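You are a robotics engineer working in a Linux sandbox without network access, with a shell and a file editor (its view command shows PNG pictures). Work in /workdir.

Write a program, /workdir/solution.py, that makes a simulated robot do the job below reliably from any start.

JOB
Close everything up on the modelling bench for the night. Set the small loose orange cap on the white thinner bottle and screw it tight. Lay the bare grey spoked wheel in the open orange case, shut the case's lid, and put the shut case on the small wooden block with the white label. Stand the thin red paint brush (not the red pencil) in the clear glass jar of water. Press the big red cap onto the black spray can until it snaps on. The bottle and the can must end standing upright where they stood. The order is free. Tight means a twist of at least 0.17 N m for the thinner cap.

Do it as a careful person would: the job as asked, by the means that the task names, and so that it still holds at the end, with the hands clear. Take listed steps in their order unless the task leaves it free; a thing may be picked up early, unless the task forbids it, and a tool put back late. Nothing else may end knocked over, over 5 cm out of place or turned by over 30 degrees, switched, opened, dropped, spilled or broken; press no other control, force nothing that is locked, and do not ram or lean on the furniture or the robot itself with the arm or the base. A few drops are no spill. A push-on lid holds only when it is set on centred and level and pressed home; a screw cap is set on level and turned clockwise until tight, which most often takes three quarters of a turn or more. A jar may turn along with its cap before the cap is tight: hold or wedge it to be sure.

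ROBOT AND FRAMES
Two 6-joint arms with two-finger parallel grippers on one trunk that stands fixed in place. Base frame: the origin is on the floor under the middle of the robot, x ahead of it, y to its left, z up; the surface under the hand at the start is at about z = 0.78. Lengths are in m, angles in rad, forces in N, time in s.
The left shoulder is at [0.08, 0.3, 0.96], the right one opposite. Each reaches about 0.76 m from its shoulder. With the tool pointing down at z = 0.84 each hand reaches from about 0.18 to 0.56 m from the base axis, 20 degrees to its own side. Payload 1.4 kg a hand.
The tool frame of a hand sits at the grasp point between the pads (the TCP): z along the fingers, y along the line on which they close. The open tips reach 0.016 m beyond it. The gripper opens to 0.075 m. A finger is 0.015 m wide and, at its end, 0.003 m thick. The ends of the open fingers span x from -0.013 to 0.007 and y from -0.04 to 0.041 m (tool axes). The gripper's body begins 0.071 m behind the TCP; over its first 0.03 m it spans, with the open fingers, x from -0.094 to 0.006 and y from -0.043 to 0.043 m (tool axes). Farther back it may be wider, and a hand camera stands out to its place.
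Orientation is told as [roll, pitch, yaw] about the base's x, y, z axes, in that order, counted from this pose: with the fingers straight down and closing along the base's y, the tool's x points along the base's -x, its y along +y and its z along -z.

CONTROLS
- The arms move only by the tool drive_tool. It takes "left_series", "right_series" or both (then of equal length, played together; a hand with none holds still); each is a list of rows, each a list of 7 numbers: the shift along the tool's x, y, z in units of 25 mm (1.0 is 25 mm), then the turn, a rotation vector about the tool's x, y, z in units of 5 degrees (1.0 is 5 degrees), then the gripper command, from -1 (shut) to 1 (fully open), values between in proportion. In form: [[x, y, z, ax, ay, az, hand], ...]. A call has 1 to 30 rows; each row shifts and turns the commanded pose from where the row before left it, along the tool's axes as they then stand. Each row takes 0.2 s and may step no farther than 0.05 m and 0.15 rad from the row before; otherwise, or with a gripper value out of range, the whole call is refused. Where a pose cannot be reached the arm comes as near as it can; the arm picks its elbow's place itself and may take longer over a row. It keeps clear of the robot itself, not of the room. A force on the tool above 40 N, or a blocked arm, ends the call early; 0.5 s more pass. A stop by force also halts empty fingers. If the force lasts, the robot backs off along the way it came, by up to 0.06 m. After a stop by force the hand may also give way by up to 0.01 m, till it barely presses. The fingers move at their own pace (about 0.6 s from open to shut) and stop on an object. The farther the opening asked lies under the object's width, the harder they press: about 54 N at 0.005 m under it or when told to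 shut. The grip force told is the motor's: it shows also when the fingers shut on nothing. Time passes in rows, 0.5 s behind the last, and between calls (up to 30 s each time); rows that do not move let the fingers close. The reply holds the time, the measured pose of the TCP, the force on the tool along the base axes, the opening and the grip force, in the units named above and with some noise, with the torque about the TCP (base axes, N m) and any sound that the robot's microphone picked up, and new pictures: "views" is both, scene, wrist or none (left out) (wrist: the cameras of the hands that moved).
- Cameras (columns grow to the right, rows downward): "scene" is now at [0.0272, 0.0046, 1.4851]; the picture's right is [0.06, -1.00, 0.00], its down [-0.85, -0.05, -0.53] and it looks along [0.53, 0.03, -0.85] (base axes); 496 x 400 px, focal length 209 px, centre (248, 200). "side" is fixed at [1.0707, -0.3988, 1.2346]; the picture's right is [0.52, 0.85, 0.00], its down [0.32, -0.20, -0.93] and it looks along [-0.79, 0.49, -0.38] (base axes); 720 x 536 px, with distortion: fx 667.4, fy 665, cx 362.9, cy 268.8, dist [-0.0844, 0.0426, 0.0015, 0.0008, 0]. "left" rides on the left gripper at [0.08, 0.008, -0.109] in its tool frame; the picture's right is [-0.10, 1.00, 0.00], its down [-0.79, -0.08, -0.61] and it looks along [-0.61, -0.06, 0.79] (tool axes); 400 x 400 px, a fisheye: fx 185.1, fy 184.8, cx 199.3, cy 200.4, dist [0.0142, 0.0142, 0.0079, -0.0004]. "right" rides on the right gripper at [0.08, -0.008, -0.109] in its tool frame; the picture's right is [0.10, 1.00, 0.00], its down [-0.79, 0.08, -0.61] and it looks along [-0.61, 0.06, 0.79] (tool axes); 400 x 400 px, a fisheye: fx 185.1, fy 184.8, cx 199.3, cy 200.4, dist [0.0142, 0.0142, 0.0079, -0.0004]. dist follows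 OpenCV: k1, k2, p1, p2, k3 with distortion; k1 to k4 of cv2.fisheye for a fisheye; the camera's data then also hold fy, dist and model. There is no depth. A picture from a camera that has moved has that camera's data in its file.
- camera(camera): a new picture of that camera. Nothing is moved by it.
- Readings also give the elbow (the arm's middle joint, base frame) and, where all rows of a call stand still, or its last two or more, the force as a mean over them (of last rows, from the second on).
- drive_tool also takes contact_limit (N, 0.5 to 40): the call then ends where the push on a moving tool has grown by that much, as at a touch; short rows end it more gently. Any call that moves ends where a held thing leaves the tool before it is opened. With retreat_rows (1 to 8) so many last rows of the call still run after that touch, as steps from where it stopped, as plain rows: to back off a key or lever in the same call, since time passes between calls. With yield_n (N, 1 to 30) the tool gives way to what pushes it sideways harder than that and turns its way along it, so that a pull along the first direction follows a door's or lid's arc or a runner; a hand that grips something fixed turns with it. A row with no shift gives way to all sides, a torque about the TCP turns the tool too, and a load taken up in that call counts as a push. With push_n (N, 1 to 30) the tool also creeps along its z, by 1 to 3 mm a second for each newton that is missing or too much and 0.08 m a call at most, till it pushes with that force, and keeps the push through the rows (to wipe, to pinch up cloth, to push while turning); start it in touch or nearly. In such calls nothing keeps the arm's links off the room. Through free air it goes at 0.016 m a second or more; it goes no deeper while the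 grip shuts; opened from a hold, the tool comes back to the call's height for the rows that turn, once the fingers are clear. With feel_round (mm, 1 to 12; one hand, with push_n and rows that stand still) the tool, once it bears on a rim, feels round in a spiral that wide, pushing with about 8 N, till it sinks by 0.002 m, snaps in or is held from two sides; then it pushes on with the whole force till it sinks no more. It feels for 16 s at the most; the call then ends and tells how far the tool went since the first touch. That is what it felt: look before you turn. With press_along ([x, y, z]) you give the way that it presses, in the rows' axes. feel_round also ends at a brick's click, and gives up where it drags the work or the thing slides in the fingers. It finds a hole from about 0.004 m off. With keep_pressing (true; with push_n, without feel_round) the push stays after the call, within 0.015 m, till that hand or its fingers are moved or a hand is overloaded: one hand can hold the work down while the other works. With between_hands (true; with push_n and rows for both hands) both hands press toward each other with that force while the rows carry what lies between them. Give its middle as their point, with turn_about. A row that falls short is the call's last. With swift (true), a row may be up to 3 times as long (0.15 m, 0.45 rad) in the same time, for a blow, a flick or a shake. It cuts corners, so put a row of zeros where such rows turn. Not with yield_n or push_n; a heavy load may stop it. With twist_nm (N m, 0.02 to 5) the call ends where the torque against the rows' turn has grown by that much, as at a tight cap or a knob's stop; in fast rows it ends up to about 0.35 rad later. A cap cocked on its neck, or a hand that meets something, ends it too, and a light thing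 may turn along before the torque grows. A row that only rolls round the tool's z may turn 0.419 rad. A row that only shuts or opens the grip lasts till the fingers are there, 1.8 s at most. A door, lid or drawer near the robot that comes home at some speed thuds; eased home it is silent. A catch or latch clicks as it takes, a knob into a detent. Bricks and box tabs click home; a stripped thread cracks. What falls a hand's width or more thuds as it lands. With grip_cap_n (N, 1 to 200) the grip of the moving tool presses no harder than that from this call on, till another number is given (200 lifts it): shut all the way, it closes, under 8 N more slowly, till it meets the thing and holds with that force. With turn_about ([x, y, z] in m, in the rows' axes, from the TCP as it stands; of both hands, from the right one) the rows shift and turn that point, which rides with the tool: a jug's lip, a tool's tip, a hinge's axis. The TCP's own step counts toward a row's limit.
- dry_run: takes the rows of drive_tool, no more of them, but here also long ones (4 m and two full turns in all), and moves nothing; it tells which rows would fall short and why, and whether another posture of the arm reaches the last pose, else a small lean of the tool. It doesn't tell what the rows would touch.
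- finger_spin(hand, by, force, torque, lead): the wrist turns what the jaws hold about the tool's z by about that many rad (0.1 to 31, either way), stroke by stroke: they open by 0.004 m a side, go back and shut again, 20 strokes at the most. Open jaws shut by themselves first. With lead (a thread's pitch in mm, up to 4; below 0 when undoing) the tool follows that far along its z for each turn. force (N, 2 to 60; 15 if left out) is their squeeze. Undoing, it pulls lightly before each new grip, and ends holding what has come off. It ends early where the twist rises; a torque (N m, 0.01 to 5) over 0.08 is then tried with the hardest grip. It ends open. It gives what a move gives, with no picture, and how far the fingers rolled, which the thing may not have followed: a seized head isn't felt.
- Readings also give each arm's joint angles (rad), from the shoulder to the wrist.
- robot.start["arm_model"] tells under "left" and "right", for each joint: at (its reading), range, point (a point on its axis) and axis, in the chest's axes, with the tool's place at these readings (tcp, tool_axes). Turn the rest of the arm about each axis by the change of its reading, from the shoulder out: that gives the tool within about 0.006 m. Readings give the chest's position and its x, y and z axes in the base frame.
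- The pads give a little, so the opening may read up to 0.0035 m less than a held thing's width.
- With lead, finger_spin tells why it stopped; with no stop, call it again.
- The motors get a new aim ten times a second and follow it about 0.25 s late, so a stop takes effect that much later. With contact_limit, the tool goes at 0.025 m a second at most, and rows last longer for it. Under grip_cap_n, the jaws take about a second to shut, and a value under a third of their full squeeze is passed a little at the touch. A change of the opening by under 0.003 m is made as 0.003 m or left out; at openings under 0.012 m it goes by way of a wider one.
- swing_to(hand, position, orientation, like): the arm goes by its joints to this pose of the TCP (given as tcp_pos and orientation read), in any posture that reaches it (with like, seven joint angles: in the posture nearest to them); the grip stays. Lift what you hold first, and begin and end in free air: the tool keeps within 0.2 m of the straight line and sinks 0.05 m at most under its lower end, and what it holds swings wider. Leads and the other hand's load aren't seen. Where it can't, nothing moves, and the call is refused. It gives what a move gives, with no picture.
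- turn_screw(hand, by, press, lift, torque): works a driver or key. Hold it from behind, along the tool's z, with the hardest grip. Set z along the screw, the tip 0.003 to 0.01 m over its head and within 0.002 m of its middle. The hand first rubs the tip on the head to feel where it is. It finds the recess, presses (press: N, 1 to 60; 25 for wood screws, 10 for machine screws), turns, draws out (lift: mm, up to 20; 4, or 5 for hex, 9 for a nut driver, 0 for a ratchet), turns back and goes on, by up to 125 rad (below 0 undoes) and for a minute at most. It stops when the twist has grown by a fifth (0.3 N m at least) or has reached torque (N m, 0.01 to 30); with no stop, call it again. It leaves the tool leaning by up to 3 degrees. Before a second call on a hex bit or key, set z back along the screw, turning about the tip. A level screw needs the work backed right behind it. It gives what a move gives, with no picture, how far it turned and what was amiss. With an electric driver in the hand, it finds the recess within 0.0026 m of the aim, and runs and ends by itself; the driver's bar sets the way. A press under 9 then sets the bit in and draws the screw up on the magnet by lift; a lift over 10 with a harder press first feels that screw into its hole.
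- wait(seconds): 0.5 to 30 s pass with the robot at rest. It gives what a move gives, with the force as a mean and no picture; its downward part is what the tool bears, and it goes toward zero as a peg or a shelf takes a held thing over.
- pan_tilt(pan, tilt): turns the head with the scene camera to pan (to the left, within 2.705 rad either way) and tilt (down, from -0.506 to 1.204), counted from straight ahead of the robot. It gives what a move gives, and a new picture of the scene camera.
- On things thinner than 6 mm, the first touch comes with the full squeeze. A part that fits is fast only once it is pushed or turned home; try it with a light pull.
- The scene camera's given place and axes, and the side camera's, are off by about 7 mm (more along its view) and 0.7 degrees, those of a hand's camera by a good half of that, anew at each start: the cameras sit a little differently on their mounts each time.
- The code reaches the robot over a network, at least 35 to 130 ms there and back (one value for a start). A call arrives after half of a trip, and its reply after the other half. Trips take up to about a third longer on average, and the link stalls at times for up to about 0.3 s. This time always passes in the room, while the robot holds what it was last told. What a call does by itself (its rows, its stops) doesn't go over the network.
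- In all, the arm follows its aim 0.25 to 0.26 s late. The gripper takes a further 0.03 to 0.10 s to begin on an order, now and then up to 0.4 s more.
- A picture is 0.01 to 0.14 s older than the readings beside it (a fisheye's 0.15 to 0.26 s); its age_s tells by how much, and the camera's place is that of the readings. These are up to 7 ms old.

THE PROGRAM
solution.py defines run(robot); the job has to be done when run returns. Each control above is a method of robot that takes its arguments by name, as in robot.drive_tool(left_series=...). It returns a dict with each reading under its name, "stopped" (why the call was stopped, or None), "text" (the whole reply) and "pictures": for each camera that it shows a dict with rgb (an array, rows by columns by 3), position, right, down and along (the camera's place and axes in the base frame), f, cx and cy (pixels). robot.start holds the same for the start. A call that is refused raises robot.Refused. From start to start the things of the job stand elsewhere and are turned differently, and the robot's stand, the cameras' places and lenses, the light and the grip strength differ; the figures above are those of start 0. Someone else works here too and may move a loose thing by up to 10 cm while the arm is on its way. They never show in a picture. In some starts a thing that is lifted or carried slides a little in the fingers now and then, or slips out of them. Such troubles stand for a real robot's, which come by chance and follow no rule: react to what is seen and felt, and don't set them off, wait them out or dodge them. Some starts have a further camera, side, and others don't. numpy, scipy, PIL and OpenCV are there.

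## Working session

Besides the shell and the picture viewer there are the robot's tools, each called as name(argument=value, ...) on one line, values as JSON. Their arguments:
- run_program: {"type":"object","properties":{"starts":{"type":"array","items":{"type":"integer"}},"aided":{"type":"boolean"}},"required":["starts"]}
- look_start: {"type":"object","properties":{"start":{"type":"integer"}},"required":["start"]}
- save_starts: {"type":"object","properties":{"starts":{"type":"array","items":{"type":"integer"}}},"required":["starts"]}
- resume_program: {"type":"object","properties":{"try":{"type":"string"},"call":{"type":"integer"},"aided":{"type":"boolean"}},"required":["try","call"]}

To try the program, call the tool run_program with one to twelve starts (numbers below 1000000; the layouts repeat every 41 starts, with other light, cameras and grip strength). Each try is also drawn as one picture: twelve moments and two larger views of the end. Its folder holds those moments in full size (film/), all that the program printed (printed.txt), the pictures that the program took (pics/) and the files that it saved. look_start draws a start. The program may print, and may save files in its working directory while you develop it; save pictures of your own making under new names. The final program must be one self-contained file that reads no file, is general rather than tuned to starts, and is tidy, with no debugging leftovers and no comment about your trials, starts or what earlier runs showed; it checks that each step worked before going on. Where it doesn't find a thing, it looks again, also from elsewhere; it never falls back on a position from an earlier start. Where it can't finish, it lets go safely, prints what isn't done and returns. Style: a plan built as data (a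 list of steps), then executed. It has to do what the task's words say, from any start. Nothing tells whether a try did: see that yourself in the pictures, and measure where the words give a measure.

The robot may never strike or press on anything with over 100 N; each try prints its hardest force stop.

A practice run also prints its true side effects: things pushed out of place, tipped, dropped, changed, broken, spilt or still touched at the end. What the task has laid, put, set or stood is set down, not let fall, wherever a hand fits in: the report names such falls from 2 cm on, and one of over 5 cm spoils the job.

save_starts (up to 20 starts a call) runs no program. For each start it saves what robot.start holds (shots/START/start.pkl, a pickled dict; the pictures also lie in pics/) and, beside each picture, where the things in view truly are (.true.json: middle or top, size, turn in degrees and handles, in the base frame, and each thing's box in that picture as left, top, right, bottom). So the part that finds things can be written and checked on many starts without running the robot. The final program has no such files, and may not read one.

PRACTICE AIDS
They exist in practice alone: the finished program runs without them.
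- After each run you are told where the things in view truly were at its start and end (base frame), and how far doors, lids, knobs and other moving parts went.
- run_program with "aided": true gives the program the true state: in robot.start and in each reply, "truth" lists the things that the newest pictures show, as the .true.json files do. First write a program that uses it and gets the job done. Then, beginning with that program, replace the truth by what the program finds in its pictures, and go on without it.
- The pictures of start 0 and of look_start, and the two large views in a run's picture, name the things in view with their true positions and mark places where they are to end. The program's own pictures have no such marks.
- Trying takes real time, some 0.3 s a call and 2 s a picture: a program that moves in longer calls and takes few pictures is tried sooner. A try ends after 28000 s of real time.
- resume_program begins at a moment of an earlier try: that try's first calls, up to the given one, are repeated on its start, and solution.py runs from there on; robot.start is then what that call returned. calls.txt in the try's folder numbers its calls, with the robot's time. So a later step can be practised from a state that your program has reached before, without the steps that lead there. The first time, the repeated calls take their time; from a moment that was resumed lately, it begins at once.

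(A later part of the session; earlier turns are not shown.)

```bash
cd /workdir && cat src/e_jobs.py
```

```text
# ---------------------------------------------------------------- choosing grasps and ways

AROUND = np.radians(np.arange(0, 360, 10))
HOVER = 0.05
TIP = np.array([-0.003, 0, 0.016])                    # the ends of the shut fingers, in the tool's frame
CRAMPED = 5.0                                         # the cost of a way that may graze something


def grasp(point, tilt, depth, yaw=0.0):
    """A tool pose in a thing's frame that pinches it at a point, so far beyond the TCP."""
    return frame(point, pointing(yaw, np.radians(tilt))) @ frame([0.003, 0, -depth])


def turned(T, angles):
    """A pose turned about its own z."""
    return T @ frame(np.zeros(3), spin(2, angles))


def column(poses, height):
    """Poses with the vertical way down to them."""
    return np.array([shifted(poses, UP * height * s) for s in (0, 0.2, 0.5, 1)])


def best_way(rig, hand, ways, width, ignore=(), cost=0.0, limit=np.inf, load=None):
    """The cost and the number of the way (second axis) that a hand follows with the most ease and room."""
    q = hand.joints_for(ways)
    slack = hand.arm.slack(q).min(0)
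    strain = 4 * np.maximum(0.25 - slack, 0) + 0.2 * np.abs(q[0, :, 4]) + 0.1 * np.abs(q[0, :, 5])
    for posture in hand.shunned:
        strain += 3 * np.exp(-((q - posture) ** 2).sum(-1) / 0.3 ** 2).max(0)
    cost = cost + np.where(slack > 0.04, strain, np.inf)
    best, number = limit, None
    for part in np.array_split(np.argsort(cost), len(cost) // 8 + 1):
        part = part[cost[part] < best]
        if not len(part):
            break
        room = rig.clearances(hand, q[:, part], width, load, ignore, floor=BENCH - 0.03).min((0, 2))
        total = cost[part] + np.interp(room, [-0.003, 0.003, 0.005, 0.015, 0.025], [12, CRAMPED, 2, 0.5, 0], left=np.inf)
        if total.min() < best:
            best, number = total.min(), part[np.argmin(total)]
    return (np.inf, None) if number is None else (best, number)


class Carry:
    """How a thing may be carried: grasps with their costs, and a function that gives the thing's ways into its target."""

    def __init__(self, thing, grasps, opening, ways, target=None, costs=0.0, force=200, width=None):
        self.thing, self.grasps, self.opening, self.force, self.width = thing, grasps, opening, force, width or thing.width
        self.ways, self.target, self.costs = ways, target, costs

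    def choose(self, rig):
        """Settle on a hand, a grasp and a way, and tell their cost. A round thing's frame is turned to suit the grasp."""
        thing, best = self.thing, (np.inf,)
        starts = turned(thing.T, AROUND if thing.round else [0.0])
        for hand in rig.hands:
            for G, cost in self.grasps:
                total, start = best_way(rig, hand, column(starts @ G, HOVER), self.opening, (thing,), cost, best[0])
                if start is not None:
                    total, way = self.best_goal(rig, hand, G, total, best[0])
                    if way is not None:
                        best = total, hand, G, starts[start], way
        if len(best) > 1:
            _, self.hand, self.G, thing.T, self.way = best
            log('plan', thing.name, '%.2f' % best[0], self.hand.side, 'q', np.degrees(self.hand.joints_for(thing.T @ self.G)).round(), np.degrees(self.hand.joints_for(self.goal() @ self.G)).round())
        return best[0]

    def best_goal(self, rig, hand, G, cost=0.0, limit=np.inf):
        ignore = [thing for thing in rig.things.values() if thing is self.target or self.thing in (thing, thing.base)]
        return best_way(rig, hand, self.ways() @ G, self.width + 0.008, ignore, cost + self.costs, limit, apply(inverse(G), self.thing.outline))

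    def goal(self, stage=0):
        return self.ways()[stage, self.way]

    def tool(self, T):
        """The tool's pose that puts the held thing at T."""
        return T @ inverse(self.hand.hold)

    def pick(self, rig):
        """Take the thing from where it lies, and lift it."""
        thing = self.thing
        for _ in range(4):
            check(self.choose(rig) < np.inf, "no way to carry the " + thing.name)
            hand, G, expected = self.hand, self.G, thing.T
            rig.park(rig.other(hand))
            hand.opening = self.opening
            rig.travel(hand, shifted(thing.T @ G, UP * HOVER))
            rig.look(hand, thing)
            if near(expected, thing.T):
                break
        else:
            raise Trouble("the %s does not keep its place" % thing.name)
        tips = (G @ [*TIP, 1])[2]
        above = thing.points[:, 2].max() - tips + 0.012
        rig.line_up(hand, lambda: shifted(thing.T @ G, UP * above), [thing])
        if tips < 0.002:
            # A flat thing is caught only with the fingertips on the bench.
            rig.slide(hand, shifted(thing.T @ G, -0.004 * UP), 0.004, rest=1)
        else:
            rig.line_up(hand, lambda: thing.T @ G, [thing], 0.003)
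        rig.grip(hand, 0, self.force)
        if abs(hand.width - self.width) > 0.005:
            raise Trouble("the %s is not between the fingers" % thing.name)
        hand.take(thing, inverse(G)[1, 3])
        thing.base = None
        rig.slide(hand, shifted(hand.pose, UP * 0.015), 0.005)
        rig.look(hand, thing)
        rig.slide(hand, shifted(hand.pose, UP * (HOVER - 0.015)))

    def bring(self, rig):
        """Carry the thing to the beginning of its way into the target, wherever that now is."""
        for _ in range(4):
            _, self.way = self.best_goal(rig, self.hand, inverse(self.hand.hold))
            if self.way is None:
                raise Trouble("no way on with the " + self.thing.name)
            expected = self.goal(-1)
            rig.travel(self.hand, self.tool(expected))
            rig.look(self.hand, *filter(None, (self.thing, self.target)))
            if near(expected, self.goal(-1)):
                return
        raise Trouble("the %s does not keep its place" % self.target.name)

    def set_down(self, rig):
        """Lower the thing until it rests at its goal."""
        rig.slide(self.hand, self.tool(shifted(self.goal(), -0.002 * UP)), 0.004, rest=1)
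        return self.thing.place[2] - self.goal()[2, 3] < 0.004


def release(rig, hand, opening, rise):
    rig.grip(hand, opening)
    hand.load = None
    rig.slide(hand, shifted(hand.pose, UP * rise), 0.008)


def confirm(rig, thing):
    host = rig.things[SEATS[thing.name][0]]
    check(rig.seated(thing), "the %s has not stayed on the %s" % (thing.name, host.name))
    thing.base = host


def spots_around(place):
    """Poses on the open part of the bench about a place, and what their distance from it costs."""
    middle = np.r_[np.clip(place[0], 0.3, 0.5), place[1], BENCH]
    spots = [middle + [x, y, 0] for x in (-0.12, -0.06, 0, 0.06) for y in (-0.12, -0.06, 0, 0.06, 0.12) if 0.26 < middle[0] + x < 0.51]
    poses = turned(frame(spots)[:, None], AROUND[::2]).reshape(-1, 4, 4)
    return poses, 4 * np.linalg.norm(poses[:, :3, 3] - place, axis=1)


def inspect(rig, point, *things, hands=None):
    """Look at things from a viewpoint of their own, with a point of them well ahead of the fingers."""
    poses = np.array([grasp(point, tilt, depth, yaw) for depth in (0.13, 0.17) for tilt in (10, 25, 40, 55) for yaw in AROUND[::2]])
    targets = point + 0.02 * np.vstack([np.eye(3), -np.eye(3)])
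    shapes = [(thing.looks, thing.T) for thing in rig.things.values() if thing.T is not None and thing not in things
              and all(thing is not hand.load for hand in rig.hands)]
    costs = np.array([6 * hidden(eye, targets, shapes).mean() for eye in apply(poses, CAMERA_BALLS[:1, :3])[:, 0]])
    costs += 0.5 * (1 + poses[:, 2, 2])
    plans = [(*best_way(rig, hand, poses[None], hand.width, cost=costs, load=hand.cargo), hand)
             for hand in hands or rig.hands]
    _, k, hand = min(plans, key=lambda plan: plan[0])
    if k is None:
        raise NoWay("no viewpoint for the " + things[0].name)
    rig.park(rig.other(hand))
    rig.travel(hand, poses[k])
    check(rig.look(hand, *things), "the %s does not show" % things[0].name)
    return hand


def make_room(rig, job, thing, grasps, opening, cost_of_yaw):
    """If a carry would be cramped, first take a thing by a thin part and lay it on a free spot nearby, turned more handily."""
    cost = job.choose(rig)
    if cost < CRAMPED:
        return
    poses, costs = spots_around(thing.place)
    costs = costs + cost_of_yaw(np.arctan2(poses[:, 1, 0], poses[:, 0, 0]))
    carry = Carry(thing, grasps, opening, lambda: column(poses, 0.03), costs=costs, width=0.002)
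    if carry.choose(rig) < cost:
        carry.pick(rig)
        carry.bring(rig)
        carry.set_down(rig)
        release(rig, carry.hand, opening, HOVER)
        rig.look(carry.hand, thing)


# ---------------------------------------------------------------- the thinner

RIM = 0.116
HOLD = grasp((0, 0, 0.067), 70, 0.012)                # the left hand on the bottle
STROKE = np.radians(22)
TIGHT = 0.40                                          # as the motors tell it, whose friction may be 0.15 N m of that


def hooking(x, z, lean):
    """The cap over the bottle's rim: shifted, and leaning about the inner edge at its back."""
    return frame([x - 0.011, 0, z], spin(1, -np.radians(lean))) @ frame([0.011, 0, 0])


def set_thinner_cap(rig):
    """The cap fits closely, so it is hooked over the rim aslant and then rolled level."""
    cap, bottle = rig.things["orange cap"], rig.things["bottle"]
    marks = np.array([hooking(0, -0.011, 0), hooking(0, 0.03, 0), hooking(-0.005, -0.002, 25), hooking(-0.005, 0.03, 25)])

    def rims():
        return turned(frame(bottle.place + UP * RIM), AROUND)

    def at(x, z, lean):
        return carry.tool(rims()[carry.way] @ hooking(x, z, lean))

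    def seated():
        offset = cap.place - bottle.place
        return offset[2] < RIM - 0.0045 and np.linalg.norm(offset[:2]) < 0.006

    carry = Carry(cap, [(grasp((0, 0, 0.009), tilt, 0.010), tilt / 40) for tilt in (0, 10, 20, 30)], 0.05,
                  lambda: rims() @ marks[:, None], bottle)
    carry.pick(rig)
    carry.bring(rig)
    hand = carry.hand
    for _ in range(5):
        rig.line_up(hand, lambda: at(-0.005, 0.006, 25), [cap, bottle])
        rig.line_up(hand, lambda: at(-0.005, -0.002, 25), [cap, bottle])
        way = [at(x, -0.0025, 25) for x in np.linspace(-0.005, 0.004, 5)[1:]]
        way += [at(0.004, -0.003, lean) for lean in np.linspace(25, 0, 11)[1:]]
        way += [at(x, z, 0) for x, z in ((0.003, -0.005), (0.002, -0.007), (0, -0.009), (0, -0.010))]
        rig.drive({hand: hand.joints_for(np.array(way))}, rest=2)
        rig.look(hand, cap, bottle)
        if seated():
            release(rig, hand, 0.045, 0.03)
            rig.look(hand, bottle, cap)
            return confirm(rig, cap)
        rig.slide(hand, at(0, 0.012, 0), 0.004)
    raise Trouble("the cap does not go over the bottle's rim")


def way_to_cap(lean):
    """Poses by which the right hand comes to the cap, leaning away from the left hand."""
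    G = grasp((0, 0, 0.116), -lean, 0.010)
    return np.array([shifted(grasp((0, 0, 0.116), 12 - lean, 0.010), [0.04, 0, 0.045]), shifted(G, [0.004, 0, 0.022]), G])


def plan_hold(rig):
    """The left hand's heading to the bottle, how far it moves it for the right hand to reach the cap, and that hand's way."""
    cap, bottle = rig.things["orange cap"], rig.things["bottle"]
    holder, hand = rig.hands
    shifts = [np.zeros(3)] + [[d * np.cos(a), d * np.sin(a), 0.014] for d in (0.03, 0.06, 0.09, 0.12) for a in np.radians([130, 160, 190, 220])]
    stands = turned(frame(bottle.place), AROUND)
    load, leans = apply(inverse(HOLD), bottle.outline), (9, 13, 17, 21, 25)
    best = (np.inf,)
    for shift in np.array(shifts):
        works = shifted(stands, shift)
        _, middles, radii = holder.balls(holder.joints_for(works @ HOLD) - holder.zero)
        costs = []
        for lean in leans:
            way = way_to_cap(lean)
            q = hand.joints_for(np.array([works @ G for G in way] + [turned(works, a) @ way[-1] for a in (STROKE, -STROKE)]))
            slack = hand.arm.slack(q).min(0)
            # The robot keeps the right camera off the left wrist, and goes by its readings in that.
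            camera = apply(hand.arm.forward(q), CAMERA_BALLS[:1, :3]) + holder.base
            room = (np.linalg.norm(camera - middles, axis=-1) - radii).min((0, 2)) - CAMERA_BALLS[0, 3]
            cost = 3 * np.maximum(0.15 - slack, 0) + 100 * np.maximum(0.044 + 0.008 * len(hand.shunned) - room, 0) + lean / 100
            costs.append(np.where(slack > 0.03, cost, np.inf))
        cost = np.min(costs, 0) + 10 * np.linalg.norm(shift) + 0.5 * shift.any()
        ways = [stands @ HOLD @ frame([0, 0, -back]) for back in (0, 0.03, 0.06)]
        ways += [shifted(stands @ HOLD, shift * [s, s, 1]) for s in (0.5, 1)]
        total, k = best_way(rig, holder, np.array(ways), OPEN, (bottle, cap), cost, best[0], load)
        if k is not None:
            best = total, AROUND[k], shift, way_to_cap(leans[np.argmin(costs, 0)[k]])
    check(len(best) > 1, "no way to hold the bottle")
    log('screw plan %.2f' % best[0], np.degrees(best[1]).round(), best[2], 'lean', np.degrees(np.arcsin(best[3][2, 0, 2])).round())
    return best[1:]


def screw_thinner_cap(rig):
    """The left hand holds the bottle while the right hand turns the cap, stroke by stroke."""
    cap, bottle = rig.things["orange cap"], rig.things["bottle"]
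    holder, hand = rig.hands

    def held(back=0.0):
        return turned(frame(bottle.place * [1, 1, 0] + UP * BENCH), heading) @ HOLD @ frame([0, 0, -back])

    def axis(angle=0.0):
        return turned(frame(cap.place - UP * 0.107), heading + angle)

    def angle():
        R = (inverse(axis()) @ hand.pose @ inverse(way[-1]))[:3, :3]
        return np.arctan2(R[1, 0], R[0, 0])

    def turn_to(end, step, **options):
        angles = np.linspace(angle(), end, int(abs(end - angle()) / step) + 2)[1:]
        return rig.drive({hand: hand.joints_for(axis(angles) @ way[-1])}, **options)

    def twist():
        """The twist on the cap, as a mean of what both hands bear."""
        readings = []
        for _ in range(3):
            rig.stay(hand, 1)
            readings.append(hand.torque[2] - holder.torque[2])
        log('   twist', np.array(readings) / 2, hand.torque[2], holder.torque[2])
        return np.mean(readings) / 2

    def stroke():
        """One turn of the cap. Tells whether it is tight."""
        turn_to(STROKE, 0.11)
        rig.settle(hand, axis(STROKE) @ way[-1], 0.002)
        rig.grip(hand, 0)
        check(abs(hand.width - cap.width) < 0.004, "the cap is not between the fingers")
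        turn_to(-STROKE, 0.07, twist_nm=0.3)
        for aim in np.arange(angle(), -STROKE, -0.04)[1:]:
            rig.drive({hand: hand.joints_for(axis([aim]) @ way[-1])}, rest=2)
            if twist() > TIGHT:
                return True
        return False

    for _ in range(3):
        heading, shift, way = plan_hold(rig)
        expected = held()
        holder.opening = OPEN
        rig.travel(holder, shifted(held(0.06), UP * 0.03))
        rig.look(holder, cap)
        if near(expected, held()):
            break
    rig.line_up(holder, lambda: held(0.035), [cap], 0.003)
    rig.line_up(holder, held, [cap], 0.003)
    rig.grip(holder, 0, 35)
    check(abs(holder.width - bottle.width) < 0.004, "the bottle is not between the fingers")
    home = holder.pose
    try:
        if shift.any():
            rig.slide(holder, shifted(home, shift * UP), 0.004)
            rig.slide(holder, shifted(home, shift), 0.008)
            rig.settle(holder, shifted(home, shift), 0.002)
            bottle.T, cap.T = (holder.pose @ inverse(home) @ thing.T for thing in (bottle, cap))
        hand.opening = 0.04
        rig.travel(hand, axis() @ way[0])
        rig.look(hand, cap)
        for G in way[1:]:
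            rig.line_up(hand, lambda: axis() @ G, [cap])
        for count in range(24):
            cap.fast = stroke()
            if cap.fast:
                turn_to(angle() + 0.02, 0.07)
                break
            rig.grip(hand, 0.036)
    finally:
        if gap(hand.pose, axis() @ way[-1])[0] < 0.035:
            rig.grip(hand, 0.04)
            turn_to(0, 0.11)
            for G in way[1::-1]:
                rig.slide(hand, axis() @ G)
        rig.park(hand)
        if shift.any():
            rig.slide(holder, shifted(home, shift * UP), 0.008)
            rig.slide(holder, home, 0.004)
        rig.settle(holder, home)
        bottle.T, cap.T = (shifted(thing.T, -shift) for thing in (bottle, cap))
        rig.grip(holder, OPEN)
        rig.slide(holder, shifted(home @ frame([0, 0, -0.06]), UP * 0.01), 0.008)
    rig.look(holder, cap)
    check(cap.fast, "the cap does not get tight")


# ---------------------------------------------------------------- the wheel and its case

def lay_wheel(rig):
    wheel, case = rig.things["wheel"], rig.things["case"]
    check(rig.things["lid"].angle, "the case is shut")
    askew = np.radians(np.tile(np.arange(-20, 21, 5), 2))
    angles = askew + np.repeat([np.pi / 2, -np.pi / 2], 9)
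    carry = Carry(wheel, [(grasp((0, 0, 0.0065), tilt, 0.011), abs(tilt) / 100) for tilt in range(-10, 45, 5)], OPEN,
                  lambda: column(turned(shifted(case.T, UP * 0.002), angles), 0.045), case, 10 * askew ** 2)
    walls = [(grasp(point, tilt, 0.008, yaw + back), tilt / 100) for tilt in (0, 15, 30, 45) for back in (0, np.pi)
             for point, yaw in (((0, -0.031, 0.016), 0), ((0.043, -0.015, 0.016), np.pi / 2), ((-0.043, -0.015, 0.016), np.pi / 2))]
    make_room(rig, carry, case, walls, 0.025, lambda yaw: 1 + np.sin(yaw))
    carry.pick(rig)
    carry.bring(rig)
    for _ in range(4):
        rig.line_up(carry.hand, lambda: carry.tool(shifted(carry.goal(), UP * 0.03)), [wheel, case], 0.0015)
        if carry.set_down(rig):
            release(rig, carry.hand, wheel.width + 0.008, 0.045)
            rig.look(carry.hand, case, wheel)
            return confirm(rig, wheel)
    raise Trouble("the wheel does not go into the case")


def shut_case(rig):
    """The shut fingertips push the lid over and ease it down."""
    case, lid, wheel = rig.things["case"], rig.things["lid"], rig.things["wheel"]
    arc = [lid_frame(a) @ [0, -0.056, 0.0035, 1] for a in np.radians([*range(100, 12, -6), 12, 9, 6, 4, 2, 0, -2])]
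    points = frame(np.array([arc[0] + [0, 0.024, 0.05, 0], arc[0] + [0, 0.024, 0, 0], *arc])[:, :3])
    tools = np.array([grasp((x, 0, 0), tilt, 0.016, yaw) for x in (0, -0.03, 0.03) for tilt in (-15, 0, 15, 30, 45) for yaw in AROUND[::2]])
    best = (np.inf,)
    for hand in rig.hands:
        ways = case.T @ points[:, None] @ tools
        room = rig.clearances(hand, hand.joints_for(ways[1]), 0.0).min(1)
        cost = np.where(room > 0.004, 60 * np.maximum(0.016 - room, 0), np.inf) + 15 * np.abs(apply(tools, TIP[None])[:, 0, 0]) + 2 * (1 + tools[:, 2, 2])
        total, k = best_way(rig, hand, ways[[0, 1, 6, 12, -1]], 0.0, (case, lid, wheel), cost, best[0])
        if k is not None:
            best = total, hand, tools[k]
    check(len(best) > 1, "no way to the case's lid")
    _, hand, G = best
    log('lid plan', best[0], hand.side, np.degrees(hand.joints_for(case.T @ G)).round(), 'heading', np.degrees(np.arctan2(-G[1, 0], -G[0, 0])))
    rig.park(rig.other(hand))
    hand.opening, expected = 0.0, case.T
    rig.travel(hand, case.T @ points[0] @ G)
    rig.look(hand, case)
    check(near(expected, case.T), "the case has been moved")
    rig.slide(hand, case.T @ points[1] @ G, 0.008)
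    rig.drive({hand: hand.paced(hand.joints_for(case.T @ points[2:] @ G), 0.012)})
    T = case.T @ points[-2] @ G
    rig.press(hand, T, TIP, 0, 9)
    left_open = hand.pose[2, 3] - T[2, 3]
    log('   lid gap', left_open * 1e3)
    rig.press(hand, T, TIP, 9, 0)
    rig.slide(hand, shifted(T, UP * 0.06))
    view = rig.wrist_view(hand)
    check(left_open < 0.009 and not rig.lid_shows(case.T, [view]), "the lid does not shut")
    lid.shut()
    rig.last_seen[wheel], wheel.T, wheel.fast = wheel.T, None, True
    rig.follow(case, view)


def put_case(rig):
    case, block = rig.things["case"], rig.things["block"]
    # The tab at the middle of the lid keeps the fingers toward the case's ends.
    grasps = [(grasp((x, 0, 0.012), tilt, 0.009, yaw), tilt / 100 + 30 * (abs(x) - 0.026))
              for x in (-0.033, -0.026, 0.026, 0.033) for yaw in (0, np.pi) for tilt in (0, 10, 20, 30, 45)]
    carry = Carry(case, grasps, OPEN, lambda: column(turned(shifted(block.T, UP * 0.018), AROUND), 0.035), block,
                  np.abs(np.sin(2 * AROUND)) + 0.2 * np.abs(np.cos(AROUND)))
    carry.pick(rig)
    carry.bring(rig)
    carry.set_down(rig)
    release(rig, carry.hand, OPEN, HOVER)
    rig.look(carry.hand, case, block)
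    confirm(rig, case)


# ---------------------------------------------------------------- the spray can

def cap_can(rig):
    cap, can = rig.things["red cap"], rig.things["can"]
    carry = Carry(cap, [(grasp((0, 0, 0.033), tilt, 0.008), abs(tilt - 35) / 60) for tilt in (5, 10, 15, 25, 35, 45, 55)], OPEN,
                  lambda: column(turned(frame(can.place + UP * 0.148), AROUND), 0.05), can, force=20)
    carry.pick(rig)
    carry.bring(rig)
    hand = carry.hand
    for _ in range(3):
        for height in (0.037, 0.02):
            rig.line_up(hand, lambda: carry.tool(shifted(carry.goal(), UP * height)), [cap, can])
        carry.set_down(rig)
        T, middle, force = carry.tool(carry.goal()), apply(hand.hold, np.array([[0, 0, 0.03]]))[0], 0
        try:
            while "snap" not in rig.heard and force < 22:
                rig.press(hand, T, middle, force, force + 4)
                force += 4
            rig.press(hand, T, middle, force, 0)
        finally:
            if "snap" in rig.heard:
                hand.load, cap.base, cap.fast = None, can, True
        if cap.fast:
            release(rig, hand, OPEN, 0.045)
            rig.look(hand, cap)
            return confirm(rig, cap)
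    raise Trouble("the red cap does not snap on")


# ---------------------------------------------------------------- the brush

def stand_brush(rig):
    brush, jar = rig.things["brush"], rig.things["jar"]
    if brush.T is None:
        return see_brush_standing(rig)
    leans = np.radians([0, 10, 20, 28])
    stands = [frame([-0.04 * np.tan(lean), 0, 0.006], spin(2, np.pi) @ spin(1, np.pi / 2 - lean)) @ frame([-0.085, 0, -0.0025]) for lean in leans]

    def ways():
        """The brush with its bristles on the jar's floor, leaning toward any heading, and drawn out from there."""
        poses = (turned(frame(jar.place), AROUND)[:, None] @ stands).reshape(-1, 4, 4)
        return np.array([poses @ frame([-out, 0, 0]) for out in (0, 0.05, 0.105)])

    grasps = [(grasp((x, 0, 0.004), tilt, 0.013, np.pi), abs(tilt) / 40 + 5 * abs(x + 0.045))
              for x in (-0.07, -0.05, -0.03) for tilt in (-28, -14, 0, 14, 28)]
    carry = Carry(brush, grasps, 0.03, ways, jar, np.tile(np.abs(leans - 0.33), len(AROUND)))
    middles = [(grasp((0, 0, 0.004), tilt, 0.013, yaw), tilt / 40) for tilt in (0, 14, 28) for yaw in (0, np.pi)]
    make_room(rig, carry, brush, middles, 0.03, lambda yaw: 2 * (1 + np.cos(yaw)))
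    carry.pick(rig)
    hand = inspect(rig, jar.place + UP * 0.03, jar, hands=[carry.hand])
    carry.bring(rig)
    rig.line_up(hand, lambda: carry.tool(carry.goal(-1)), [brush], 0.004)
    rig.slide(hand, carry.tool(carry.goal()), 0.008, rest=1)
    rig.grip(hand, 0.03)
    hand.load = None
    rig.grip(hand, OPEN)
    rig.slide(hand, shifted(hand.pose @ frame([0, 0, -0.05]), UP * 0.06))
    see_brush_standing(rig)


def see_brush_standing(rig):
    """The brush leans on the jar's rim, toward some heading."""
    brush, jar = rig.things["brush"], rig.things["jar"]
    view = rig.wrist_view(inspect(rig, jar.place + UP * 0.07, jar))
    leaning = frame([-0.024, 0, 0.006], spin(2, np.pi) @ spin(1, np.radians(61))) @ frame([-0.085, 0, -0.0025])
    freedom = np.diag([0.005, 0.005, 0.003, 0.06, 0.06, 0.1])
    fits = [Fit(brush.looks[:1], T, freedom, [view], rig.blockers(brush)) for T in turned(frame(jar.place), AROUND) @ leaning]
    fit = max(fits, key=lambda fit: fit.worth)
    log('   standing brush %.2f %d' % (fit.support, fit.length))
    check(fit.support > 0.45, "the brush does not stand in the jar")
    brush.T, brush.base, brush.fast = fit.T, jar, True
```

```bash
cd /workdir && cat src/d_hand.py src/f_plan.py
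```

```text
# ---------------------------------------------------------------- the hands

OPEN = 0.075
PLAY = np.radians([0.25, 0.55, 0.35, 0.22, 0.25, 0.25])     # by which friction makes each joint trail
CAMERA_BALLS = np.array([(0.083, 0, -0.113, 0.021), (0.05, 0, -0.117, 0.013), (0.025, 0, -0.119, 0.013), (0, 0, -0.12, 0.013)])
STIFFNESS = np.array([80, 80, 80, 10, 10, 10])     # of the joints, in N m per rad
DROOP = np.radians([0, 0.15, 0, 0, 0, 0])


class Trouble(Exception):
    """A step did not go as planned."""


class NoWay(Trouble):
    """The arm has no room or no reach for something."""


def check(holds, complaint):
    if not holds:
        raise Trouble(complaint)


@functools.cache
def gripper_points(width, spacing=0.006):
    """Points on the edges of the gripper, the fingers first."""
    points = []
    for part in gripper_parts(width)[2:]:
        for a, b in ((0, 4), (1, 5), (2, 6), (3, 7), (0, 2), (1, 3)):
            points.append(np.linspace(part[a], part[b], int(np.linalg.norm(part[a] - part[b]) / spacing / 1.5) + 2)[:-1])
    for part in gripper_parts(width)[:2]:
        points.append(box_edges((part[-1] - part[0]) / 2, 0.02) + part.mean(0))
    return np.unique(np.concatenate(points).round(5), axis=0)


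class Hand:
    """One arm with its gripper. Joint angles are as the robot reads them, poses are as they truly are."""

    def __init__(self, robot, side):
        self.robot, self.side = robot, side
        self.sign = 1 if side == "left" else -1
        self.arm = Arm(robot.start, side)
        self.zero, self.base, self.mount = np.zeros(6), np.zeros(3), np.eye(4)
        self.read(robot.start)
        self.rest = self.aim = self.read_joints
        self.parking = self.arm.solve(frame([0.25, 0.58 * self.sign, 1.02], pointing(self.sign, 0.2)))
        self.shunned = []                                        # postures in which the arm was stopped
        self.opening = OPEN
        self.balance = np.ones(3)
        self.load, self.trail = None, []                         # what it holds, and the postures that it has come through since

    def take(self, thing, middle):
        """Note that the fingers hold a thing, whose origin lies so far along their line from their middle."""
        self.load, self.source, self.held_width = thing, thing.T, self.width
        self.hold = inverse(self.pose) @ thing.T
        self.hold[1, 3] = middle
        self.first_hold, self.trail = self.hold, []

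    @property
    def cargo(self):
        """Points of the held thing, in the tool's frame."""
        return apply(self.hold, self.load.outline) if self.load else None

    def read(self, reply):
        R = Rotation.from_euler("xyz", reply[self.side + "_orientation"]).as_matrix() @ pointing(0)
        self.read_pose = frame(reply[self.side + "_tcp_pos"], R)
        self.read_joints = self.arm.solve(self.read_pose)
        self.width = reply[self.side + "_width"]
        self.force = np.array(reply.get(self.side + "_mean force", reply[self.side + "_force"]))
        self.torque = np.array(reply[self.side + "_torque"])

    @property
    def pose(self):
        return self.pose_at(self.read_joints)

    def pose_at(self, q):
        return shifted(self.arm.forward(q + self.zero), self.base)

    def joints_for(self, T):
        return self.arm.solve(shifted(T, -self.base)) - self.zero

    def slack(self, T):
        return self.arm.slack(self.joints_for(T))

    def raised(self, q, by):
        """A posture with the shoulder and the elbow turned up."""
        return np.clip(q + by * np.array([0, -1, -0.5, 0.5, 0, 0]), self.arm.limits[:, 0] + 0.1, self.arm.limits[:, 1] - 0.1)

    @property
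    def parked(self):
        return np.abs(self.read_joints - self.parking).max() < 0.1

    def balls(self, q):
        """The tool's pose, and the middles and radii of balls that fill the arm and the camera."""
        T, links = self.arm.links(q + self.zero)
        middles = [links[..., k, :] * (1 - s) + links[..., k + 1, :] * s for k in (0, 1) for s in np.arange(6) / 6]
        middles = np.concatenate([np.stack(middles, -2), links[..., 2:, :], apply(T, CAMERA_BALLS[:, :3])], -2)
        return shifted(T, self.base), middles + self.base, np.r_[[0.04] * 12, 0.047, 0.042, 0.038, CAMERA_BALLS[:, 3]]

    def body(self, q, width, load=None):
        """Middles and radii of balls for the whole arm: its gripper and the points of a load are balls of no size."""
        T, middles, radii = self.balls(q)
        points = np.concatenate([gripper_points(round(width, 3))] + ([] if load is None else [load]))
        return np.concatenate([middles, apply(T, points)], -2), np.r_[radii, np.zeros(len(points))]

    def distance(self, points, q, width):
        """How far points are from this arm in a posture."""
        T, middles, radii = self.balls(q)
        squares = (points ** 2).sum(-1)[..., None] - 2 * points @ middles.T + (middles ** 2).sum(-1)
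        room = (np.sqrt(np.abs(squares)) - radii).min(-1)
        local = (points - T[:3, 3]) @ T[:3, :3]
        near = np.linalg.norm(local - [-0.04, 0, -0.06], axis=-1) < 0.2
        if near.any():
            room[near] = np.min([room[near]] + [Convex(part).distance(local[near]) for part in gripper_parts(width)], 0)
        return room

    def leading(self, path):
        """Aims that take the joints along a path: ahead of them by their play."""
        lead, aims = self.aim + DROOP - self.read_joints, []
        for step, q in zip(np.diff([self.read_joints, *path], axis=0), path):
            lead = np.clip(lead + 2 * step, -PLAY, PLAY)
            aims.append(q + lead - DROOP)
        return aims

    def give(self, q, force, point):
        """By how much the aim must lie beyond a posture for a point of the tool to exert a force."""
        places = apply(self.arm.forward(np.vstack([q, q + 1e-5 * np.eye(6)])), point[None])[:, 0]
        return (places[1:] - places[0]) @ force / 1e-5 / STIFFNESS

    def nudging(self, goal):
        """An aim that pushes the joints that are off their goal and leaves the others slack."""
        lead, miss = self.aim + DROOP - self.read_joints, goal - self.read_joints
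        pushed = goal + np.sign(miss) * np.maximum(np.sign(miss) * lead, 0.75 * PLAY)
        eased = self.read_joints + lead - np.clip(0.6 * lead, -0.6 * PLAY, 0.6 * PLAY)
        return np.where(np.abs(miss) > np.radians(0.08), pushed, eased) - DROOP

    def rows(self, aims):
        """Rows for drive_tool that lead the command through these aims."""
        T = self.arm.forward([self.aim, *aims])
        self.aim = aims[-1]
        D = inverse(T[:-1]) @ T[1:]
        return np.c_[D[:, :3, 3] / 0.025, rotvec(D[:, :3, :3]) / np.radians(5), np.full(len(D), 2 * self.opening / OPEN - 1)].round(6)

    def paced(self, corners, stride=0.035):
        """A path through joint angles, cut into steps that one row can make."""
        path = [self.read_joints]
        for q in corners:
            T = self.arm.forward(np.linspace(path[-1], q, 11))
            need = max(max(d / stride, a / (3.2 * stride)) for d, a in map(gap, T, T[1:]))
            path += list(np.linspace(path[-1], q, int(10 * need) + 2)[1:])
        return np.array(path[1:])

    def straight(self, T, stride=0.012):
        """The path of the joints for a straight move of the tool."""
        distance, angle = gap(self.pose, T)
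        path = self.joints_for(between(self.pose, T, int(max(distance, angle / 5) / stride) + 1))
        if self.arm.slack(path).min() < -0.005:
            raise NoWay("the %s arm does not reach there" % self.side)
        return path


class Rig:
    """The robot with what it knows of the bench."""

    def __init__(self, robot):
        self.robot = robot
        self.hands = [Hand(robot, side) for side in HANDS]
        self.things = job_things()
        self.head_mount, self.head_balance = np.eye(4), np.ones(3)
        self.heard, self.last_seen = "", {}
        self.chance = np.random.default_rng(0)

    def other(self, hand):
        return self.hands[hand is self.hands[0]]

    def note(self, reply):
        self.heard += str(reply.get("heard", ""))
        for hand in self.hands:
            hand.read(reply)
            if hand.load:
                hand.load.T = hand.pose @ hand.hold
        return reply

    def check_loads(self):
        for hand in self.hands:
            if hand.load and hand.width < 0.4 * hand.held_width:
                thing, hand.load = hand.load, None
                self.last_seen[thing], thing.T = thing.T, None
                raise Trouble("the %s has slipped out" % thing.name)

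    def command(self, aims, rest=0, views="none", expect="torque grew", **options):
        """Lead the hands' commands through their aims together. Any stop but the expected one is trouble."""
        count = max(map(len, aims.values())) + rest
        ways = {hand: np.array([hand.aim, *way] + [way[-1]] * (count - len(way))) for hand, way in aims.items()}
        poses = [hand.arm.forward(way) for hand, way in ways.items()]
        cuts = np.max([[int(max(d / 0.042, a / 0.135)) + 1 for d, a in map(gap, T, T[1:])] for T in poses], 0)
        series = {hand.side + "_series": hand.rows(np.vstack([np.linspace(a, b, n + 1)[1:] for a, b, n in zip(way, way[1:], cuts)]))
                  for hand, way in ways.items()}
        count = cuts.sum()
        for part in np.array_split(np.arange(count), -(-count // 30)):
            reply = self.note(self.robot.drive_tool(**{k: rows[part].tolist() for k, rows in series.items()}, **options,
                                                    views=views if part[-1] == count - 1 else "none"))
            short = "".join(reply[key] for key in reply if "out of reach" in key)
            if reply["stopped"] or short:
                for hand in aims:
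                    hand.aim = hand.read_joints
                if expect in (reply["stopped"] or "") or not reply["stopped"] and "would meet" not in short and part[-1] == count - 1:
                    break
                for hand in aims:
                    hand.shunned += [] if "left the tool" in str(reply["stopped"]) else [hand.read_joints]
                raise Trouble(reply["stopped"] or short)
            self.check_loads()
        return reply

    def drive(self, paths, **options):
        """Move hands along paths of their joints."""
        moved = {hand: np.abs(path[-1] - hand.read_joints) > 8 * PLAY for hand, path in paths.items()}
        reply = self.command({hand: hand.leading(path) for hand, path in paths.items()}, **options)
        for hand, path in paths.items():
            if not reply["stopped"]:
                hand.aim = hand.aim + 0.4 * moved[hand] * np.clip(hand.read_joints - path[-1], -2 * PLAY, 2 * PLAY)
        return reply

    def stay(self, hand, rows, **options):
        return self.command({hand: [hand.aim] * rows}, **options)

    def slide(self, hand, T, stride=0.012, **options):
        return self.drive({hand: hand.straight(T, stride)}, **options)

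    def settle(self, hand, T, within=0.0012, tries=4):
        """Nudge the tool until it stands where it should."""
        for _ in range(tries):
            distance, angle = gap(hand.pose, T)
            if distance < within and angle < 10 * within:
                break
            if distance > 0.006 or angle > 0.04:
                self.slide(hand, T, rest=1)
            else:
                self.command({hand: [hand.nudging(hand.joints_for(T))]}, rest=1)

    def press(self, hand, T, point, before, after, rest=2):
        """Let the force with which a point of the tool pushes down at the pose T change slowly."""
        q = hand.joints_for(T)
        forces = np.linspace(before, after, int(abs(after - before) / 4) + 2)[1:]
        return self.command({hand: [q + hand.give(q, -UP * force, point) for force in forces]}, rest=rest, expect="blocked")

    def grip(self, hand, opening, force=200, **options):
        hand.opening = float(np.clip(opening, 0, OPEN))
        return self.stay(hand, 3, grip_cap_n=force, **options)

    # ------------------------------------------------------------ free ways

    def clearances(self, hand, q, width, load=None, ignore=(), floor=BENCH):
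        """How far the arm keeps from a level, the other arm, the trunk and each thing (last axis), for each posture."""
        middles, radii = hand.body(q, width, load)
        other = self.other(hand)
        rooms = [middles[..., 2] - floor, other.distance(middles, other.read_joints, other.width) - 0.02,
                 np.where(np.arange(len(radii)) < 9, 1.0, trunk_distance(middles))]
        rooms += [thing.distance(middles) for thing in self.things.values()
                  if thing.T is not None and thing not in ignore and not (hand.load and hand.load in (thing, thing.base))]
        return np.stack([(room - radii).min(-1) for room in rooms], -1)

    def route(self, hand, goal):
        """Corners of a free way in joint space, high over everything that is low."""
        def room(q):
            return self.clearances(hand, q, max(hand.width, hand.opening), hand.cargo, floor=BENCH + 0.05)

        here = hand.read_joints
        ends = room(np.array([here, goal]))

        def free(corners):
            stops = np.array([here, *corners])
            way = np.vstack([np.linspace(a, b, int(np.abs(b - a).max() / 0.05) + 3) for a, b in zip(stops, stops[1:])])
            tips = hand.pose_at(way)[:, None, :3, 3]
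            need = np.min([end - 0.003 + 0.15 * np.linalg.norm(tips - tips[k], axis=-1) for k, end in zip((0, -1), ends)], 0)
            need = np.minimum(need, 0.03)
            return all((room(way[k::4]) >= need[k::4]).all() for k in range(min(4, len(way))))

        ways = [[goal]]
        for by in (0.1, 0.2, 0.35, 0.5, 0.7):
            ways += [[hand.raised((here + goal) / 2, by), goal], [hand.raised(here, by), hand.raised(goal, by), goal]]
        for spread in np.linspace(0.1, 0.6, 120):
            ways.append([hand.raised(q + self.chance.normal(0, spread / 2, 6), spread) for q in (here, goal)] + [goal])
        for corners in ways:
            if hand.arm.slack(np.array(corners)).min() > 0 and free(corners):
                return corners
        raise NoWay("no free way for the %s arm" % hand.side)

    def travel(self, hand, T):
        goal = hand.joints_for(T)
        if hand.arm.slack(goal) < 0:
            raise NoWay("the %s arm does not reach there" % hand.side)
        corners = self.route(hand, goal)
        hand.trail += [hand.read_joints, *corners[:-1]]
        self.drive({hand: hand.paced(corners)})

    def park(self, hand):
        if not hand.parked:
            self.drive({hand: hand.paced(self.route(hand, hand.parking))})

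    # ------------------------------------------------------------ looking

    def wrist_view(self, hand):
        return View(self.stay(hand, 2, views="wrist")["pictures"][hand.side], hand)

    def blockers(self, thing, hand=None):
        """The shapes that may hide a thing, with their poses."""
        shapes = [(other.looks, other.T) for other in self.things.values() if other is not thing and other.T is not None]
        if hand:
            other = self.other(hand)
            shapes.append(([Convex(part) for part in gripper_parts(other.width)], other.pose))
        return shapes

    def known(self, thing):
        return [other for other in self.things.values() if other.T is not None and other.looks and thing not in (other, other.base)]

    def look(self, hand, *things):
        """Take a picture and bring the poses of these things up to date. Tells whether all of them showed in it."""
        view = self.wrist_view(hand)
        return all([self.follow_load(hand, view) if thing is hand.load else self.follow(thing, view) for thing in things])

    def follow(self, thing, view):
        others = self.blockers(thing, view.hand)
        fit = fit_standing(thing, thing.T, [view], others)
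        if fit.length < 40:
            return False
        if fit.support < 0.8 * thing.plain and not thing.base:
            found = Overlay([view], self.known(thing), thing.place, 0.13).find(thing, others)
            if found.support > max(0.9 * thing.plain, fit.support + 0.15) and found.length > 0.5 * fit.length:
                fit = found
        check(fit.support > (0.3 if thing.base else 0.45) * thing.plain, "the %s is not where it was" % thing.name)
        if fit.support > 0.6 * thing.plain:
            thing.T = fit.T
        if thing.base and thing.base.round:
            # A cap shows more plainly than what it is on.
            thing.base.T = frame(np.r_[thing.place[:2], BENCH])
        return True

    def follow_load(self, hand, view):
        """A held thing keeps its first hold, unless the picture clearly shows that it has slid or swung between the pads."""
        thing, guess, axes = hand.load, hand.pose @ hand.first_hold, hand.pose[:3, :3]
        lever = guess[:3, 3] - apply(hand.pose, np.array([[-0.003, 0, 0.01]]))[0]
        fits = []
        for shift, swing in ((0.002, 0.025), (0.006, 0.2)):
            turns = axes * [0.015, swing, 0.015]
            freedom = np.block([[axes * [shift, 0.0015, shift], np.cross(turns.T, lever).T], [np.zeros((3, 3)), turns]])
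            fits.append(Fit(thing.gripped(hand.width), guess, freedom, [view], self.blockers(thing)))
        slid = fits[1].support > fits[0].support + 0.1
        fit = fits[int(slid)]
        if fit.length < 25:
            return False
        check(fit.support > 0.4 * thing.plain, "the %s does not sit right in the fingers" % thing.name)
        thing.T, hand.hold = fit.T, inverse(hand.pose) @ fit.T
        if slid:
            hand.first_hold = hand.hold
        return True

    def seated(self, thing):
        """Whether a thing is on what it is to go on."""
        name, height, play = SEATS[thing.name]
        if thing.T is None or self.things[name].T is None:
            return False
        offset = thing.place - self.things[name].place
        return np.linalg.norm(offset[:2]) < play and abs(offset[2] - height) < 0.008

    def lid_shows(self, T, views):
        """Whether an open lid shows on the case at T."""
        case = self.things["case"]
        fit = Fit(lid_parts(), T @ lid_frame(np.radians(100)), np.diag([0.002] * 3 + [0.06] * 3), views, self.blockers(case))
        log('   open lid %.2f/%d' % (fit.support, fit.length))
        return fit.worth > 0.42

    def locate(self, thing, last, views):
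        """The best fit of a thing: on the bench near where it was last, on its seat, or else anywhere."""
        others, thing.T = self.blockers(thing), last
        fits = []
        if last is not None:
            fits += [Overlay(views, self.known(thing), thing.place, 0.2).find(thing, others), fit_standing(thing, last, views, others)]
            if thing.name in SEATS:
                name, height, _ = SEATS[thing.name]
                places = [np.r_[T[:2, 3], BENCH + height] for T in (last, self.things[name].T) if T is not None]
                fits += [fit_standing(thing, frame(place, last[:3, :3]), views, others) for place in places]
        if not any(fit.worth > 0.8 * thing.plain for fit in fits):
            fits.append(Overlay(views, self.known(thing)).find(thing, others))
        return max(fits, key=lambda fit: fit.worth)

    def take_stock(self, views):
        """Find every thing anew, and what it is on. What has been made fast on a thing goes along with it."""
        case, lid, wheel = (self.things[name] for name in ("case", "lid", "wheel"))
        for thing in self.things.values():
            if thing.T is not None:
                self.last_seen[thing] = thing.T
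        sought = [thing for thing in self.things.values() if thing.looks and not thing.fast]
        for thing in sought:
            thing.T = None
        for again in (False, True):
            for thing in sought:
                if again and thing.T is not None and thing.name not in ("red cap", "case", "can", "orange cap"):
                    continue
                if thing is case:
                    lid.open()
                fit = self.locate(thing, self.last_seen.get(thing), views)
                if thing is case and case in self.last_seen and not self.lid_shows(fit.T, views):
                    lid.shut()
                    fit = self.locate(case, self.last_seen[case], views)
                thing.T = fit.T if fit.worth > 0.75 * thing.plain else None
        for thing in self.things.values():
            if thing.fast and thing.T is not None and thing.base.T is not None:
                thing.T = shifted(thing.T, (thing.base.place - self.last_seen[thing.base][:3, 3]) * [1, 1, 0])
            elif thing in sought and thing.name in SEATS:
                thing.base = self.things[SEATS[thing.name][0]] if self.seated(thing) else None
        if wheel.fast and lid.angle:
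            wheel.fast = False
            self.take_stock(views)

    def line_up(self, hand, goal, things, within=0.002):
        """Bring the tool to a pose that depends on where things are, looking at them from there."""
        self.slide(hand, goal(), 0.008)
        for _ in range(3):
            self.settle(hand, goal(), 0.6 * within)
            self.look(hand, *things)
            distance, angle = gap(hand.pose, goal())
            check(distance < 0.03 and angle < 0.5, "the %s is not where it was" % things[-1].name)
            if distance < within:
                return
        self.settle(hand, goal(), 0.6 * within)

    def head_view(self):
        view = View(self.note(self.robot.pan_tilt(pan=0.0, tilt=1.0))["pictures"]["scene"])
        view.T, view.balance = view.told @ self.head_mount, self.head_balance
        return view

    def survey(self):
        """Lift both hands, take pictures from many postures and calibrate the arms on them."""
        for height in (0.94, 1.03):
            paths = {}
            for hand in self.hands:
                poses = frame(np.r_[hand.pose[:2, 3], height], pointing(hand.read_joints[0], np.radians(np.arange(0, 60, 3))))
                paths[hand] = hand.paced([hand.joints_for(poses[np.argmax(hand.slack(poses) > 0.05)])])
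            self.drive(paths)
        views = []
        for x, y, z, *angles in SURVEY:
            yaw, tilt, sway = np.radians(angles)
            reply = self.drive({h: h.paced([h.joints_for(frame([x, y * h.sign, z], pointing(yaw * h.sign, tilt) @ spin(0, sway * h.sign)))])
                                for h in self.hands}, rest=3, views="wrist")
            views += [View(reply["pictures"][hand.side], hand) for hand in self.hands]
        self.drive({hand: hand.paced([hand.parking]) for hand in self.hands})
        views.append(self.head_view())
        self.head_mount, agreed = calibrate(self.hands, views)
        for hand in self.hands:
            own = [view for view in views if view.hand is hand]
            hand.balance[:] = white_balance(own)
            for view in own:
                view.mask_gripper()
        self.head_balance[:] = white_balance(views[-1:])
        return views

    def tour(self):
        """Pictures of the bench from postures about those of the survey, as far as there is room for them."""
        views = []
        for hand in self.hands:
            for x, y, z, *angles in np.array(SURVEY[:1] + SURVEY[3:8]) + self.chance.normal(0, [0.025, 0.025, 0, 10, 3, 3], (6, 6)):
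                yaw, tilt, sway = np.radians(angles)
                T = frame([x, y * hand.sign, z + 0.02], pointing(yaw * hand.sign, tilt + 0.15) @ spin(0, sway * hand.sign))
                if hand.slack(T) > 0.03 and self.clearances(hand, hand.joints_for(T), hand.width, hand.cargo).min() > 0.025:
                    with contextlib.suppress(NoWay):
                        self.travel(hand, T)
                        views.append(self.wrist_view(hand))
            with contextlib.suppress(NoWay):
                self.park(hand)
        return views + [self.head_view()]


# Postures of the left hand for the survey (x, y, z, yaw, tilt, sway); the right hand mirrors them.
SURVEY = [(0.36, 0.32, 1.02, 0, 8, 0), (0.30, 0.45, 1.02, 25, 5, 0), (0.30, 0.30, 1.02, 60, 0, 0),
          (0.30, 0.30, 1.03, 0, 30, 0), (0.45, 0.30, 1.03, 0, 20, -25), (0.50, 0.25, 1.05, -15, 35, 0),
          (0.42, 0.20, 1.04, -45, 25, 0), (0.33, 0.18, 1.02, -90, 0, -10), (0.27, 0.20, 1.00, -20, 0, 0)]


# ---------------------------------------------------------------- the plan

def placed(name):
    return lambda things: things[name].base is not None


def fast(name):
    return lambda things: things[name].fast


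# What is to be done, by which action, the things that must be known for it, what must be so before it, and what is so after it.
Step = collections.namedtuple("Step", "what action things needs done")

PLAN = [
    Step("set the orange cap on the bottle", set_thinner_cap, ("orange cap", "bottle"), None, placed("orange cap")),
    Step("lay the wheel in the case", lay_wheel, ("wheel", "case"), None, placed("wheel")),
    Step("shut the case", shut_case, ("case",), placed("wheel"), fast("wheel")),
    Step("put the case on the block", put_case, ("case", "block"), fast("wheel"), placed("case")),
    Step("screw the orange cap tight", screw_thinner_cap, ("bottle",), placed("orange cap"), fast("orange cap")),
    Step("press the red cap onto the can", cap_can, ("red cap", "can"), None, fast("red cap")),
    Step("stand the brush in the jar", stand_brush, ("jar",), None, fast("brush")),
]
ATTEMPTS = 5


def withdraw(rig, hand):
    """Move the hand a little way off whatever it is at, upward or back along the fingers, wherever there is most room."""
    poses = [shifted(hand.pose @ frame([0, 0, -back]), UP * rise) for rise, back in ((0.05, 0), (0.04, 0.03), (0.02, 0.04), (0.02, 0))]
    goals = [q for q in hand.joints_for(np.array(poses)) if hand.arm.slack(q) > 0] + [hand.raised(hand.read_joints, 0.08)]
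    ways = np.linspace(hand.read_joints, goals, 5)[1:]
    room = np.minimum(rig.clearances(hand, ways, hand.width, hand.cargo, floor=BENCH - 0.03), 0.01).sum((0, 2))
    rig.drive({hand: hand.paced([goals[np.argmax(room - 0.001 * np.arange(len(goals)))]], 0.012)})


def put_back(rig, hand):
    """Set the held thing down where it lay, or on a free spot near there. With no other way, the arm goes back as it came."""
    thing = hand.load
    poses, costs = spots_around(hand.source[:3, 3])
    carry = Carry(thing, [], hand.held_width + 0.015, lambda: column(np.concatenate([hand.source[None], poses]), 0.03),
                  costs=np.r_[0, costs + 0.5], width=hand.held_width)
    carry.hand = hand
    try:
        _, carry.way = carry.best_goal(rig, hand, inverse(hand.hold))
        if carry.way is None:
            raise NoWay("no place for the " + thing.name)
        rig.travel(hand, carry.tool(carry.goal(-1)))
    except NoWay:
        carry.way = 0
        rig.drive({hand: hand.paced([hand.read_joints, *hand.trail[::-1]])})
    carry.set_down(rig)
    release(rig, hand, carry.opening, 0.03)


def clear_hands(rig):
    """After trouble: put down what is held, let go, and take both hands out of the way."""
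    for _ in range(4):
        for hand in rig.hands[::-1]:
            with contextlib.suppress(Trouble, rig.robot.Refused):
                if hand.load or not hand.parked:
                    rig.stay(hand, 2)
                    if not hand.load:
                        rig.grip(hand, max(hand.opening, hand.width + 0.015))
                    withdraw(rig, hand)
                    if hand.load:
                        put_back(rig, hand)
                    rig.park(hand)


def run(robot):
    rig, attempts = Rig(robot), collections.Counter()
    rig.take_stock(rig.survey())
    while True:
        open_steps = [step for step in PLAN if not step.done(rig.things)]
        ready = [step for step in open_steps if attempts[step] < ATTEMPTS and (not step.needs or step.needs(rig.things))]
        if not ready:
            break
        step = min(ready, key=lambda step: attempts[step] // 2)
        attempts[step] += 1
        try:
            log('=====', step.what)
            check(not any(hand.load for hand in rig.hands), "the hands are not free")
            for name in step.things:
                check(rig.things[name].T is not None, "the %s is not to be seen" % name)
            step.action(rig)
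            for hand in rig.hands:
                rig.park(hand)
        except (Trouble, robot.Refused) as trouble:
            print("Trouble in the step to %s: %s" % (step.what, trouble))
            log('TROUBLE', trouble)
            clear_hands(rig)
            with contextlib.suppress(Trouble, robot.Refused):
                rig.take_stock(rig.tour())
    for step in open_steps:
        print("Not done:", step.what)
```

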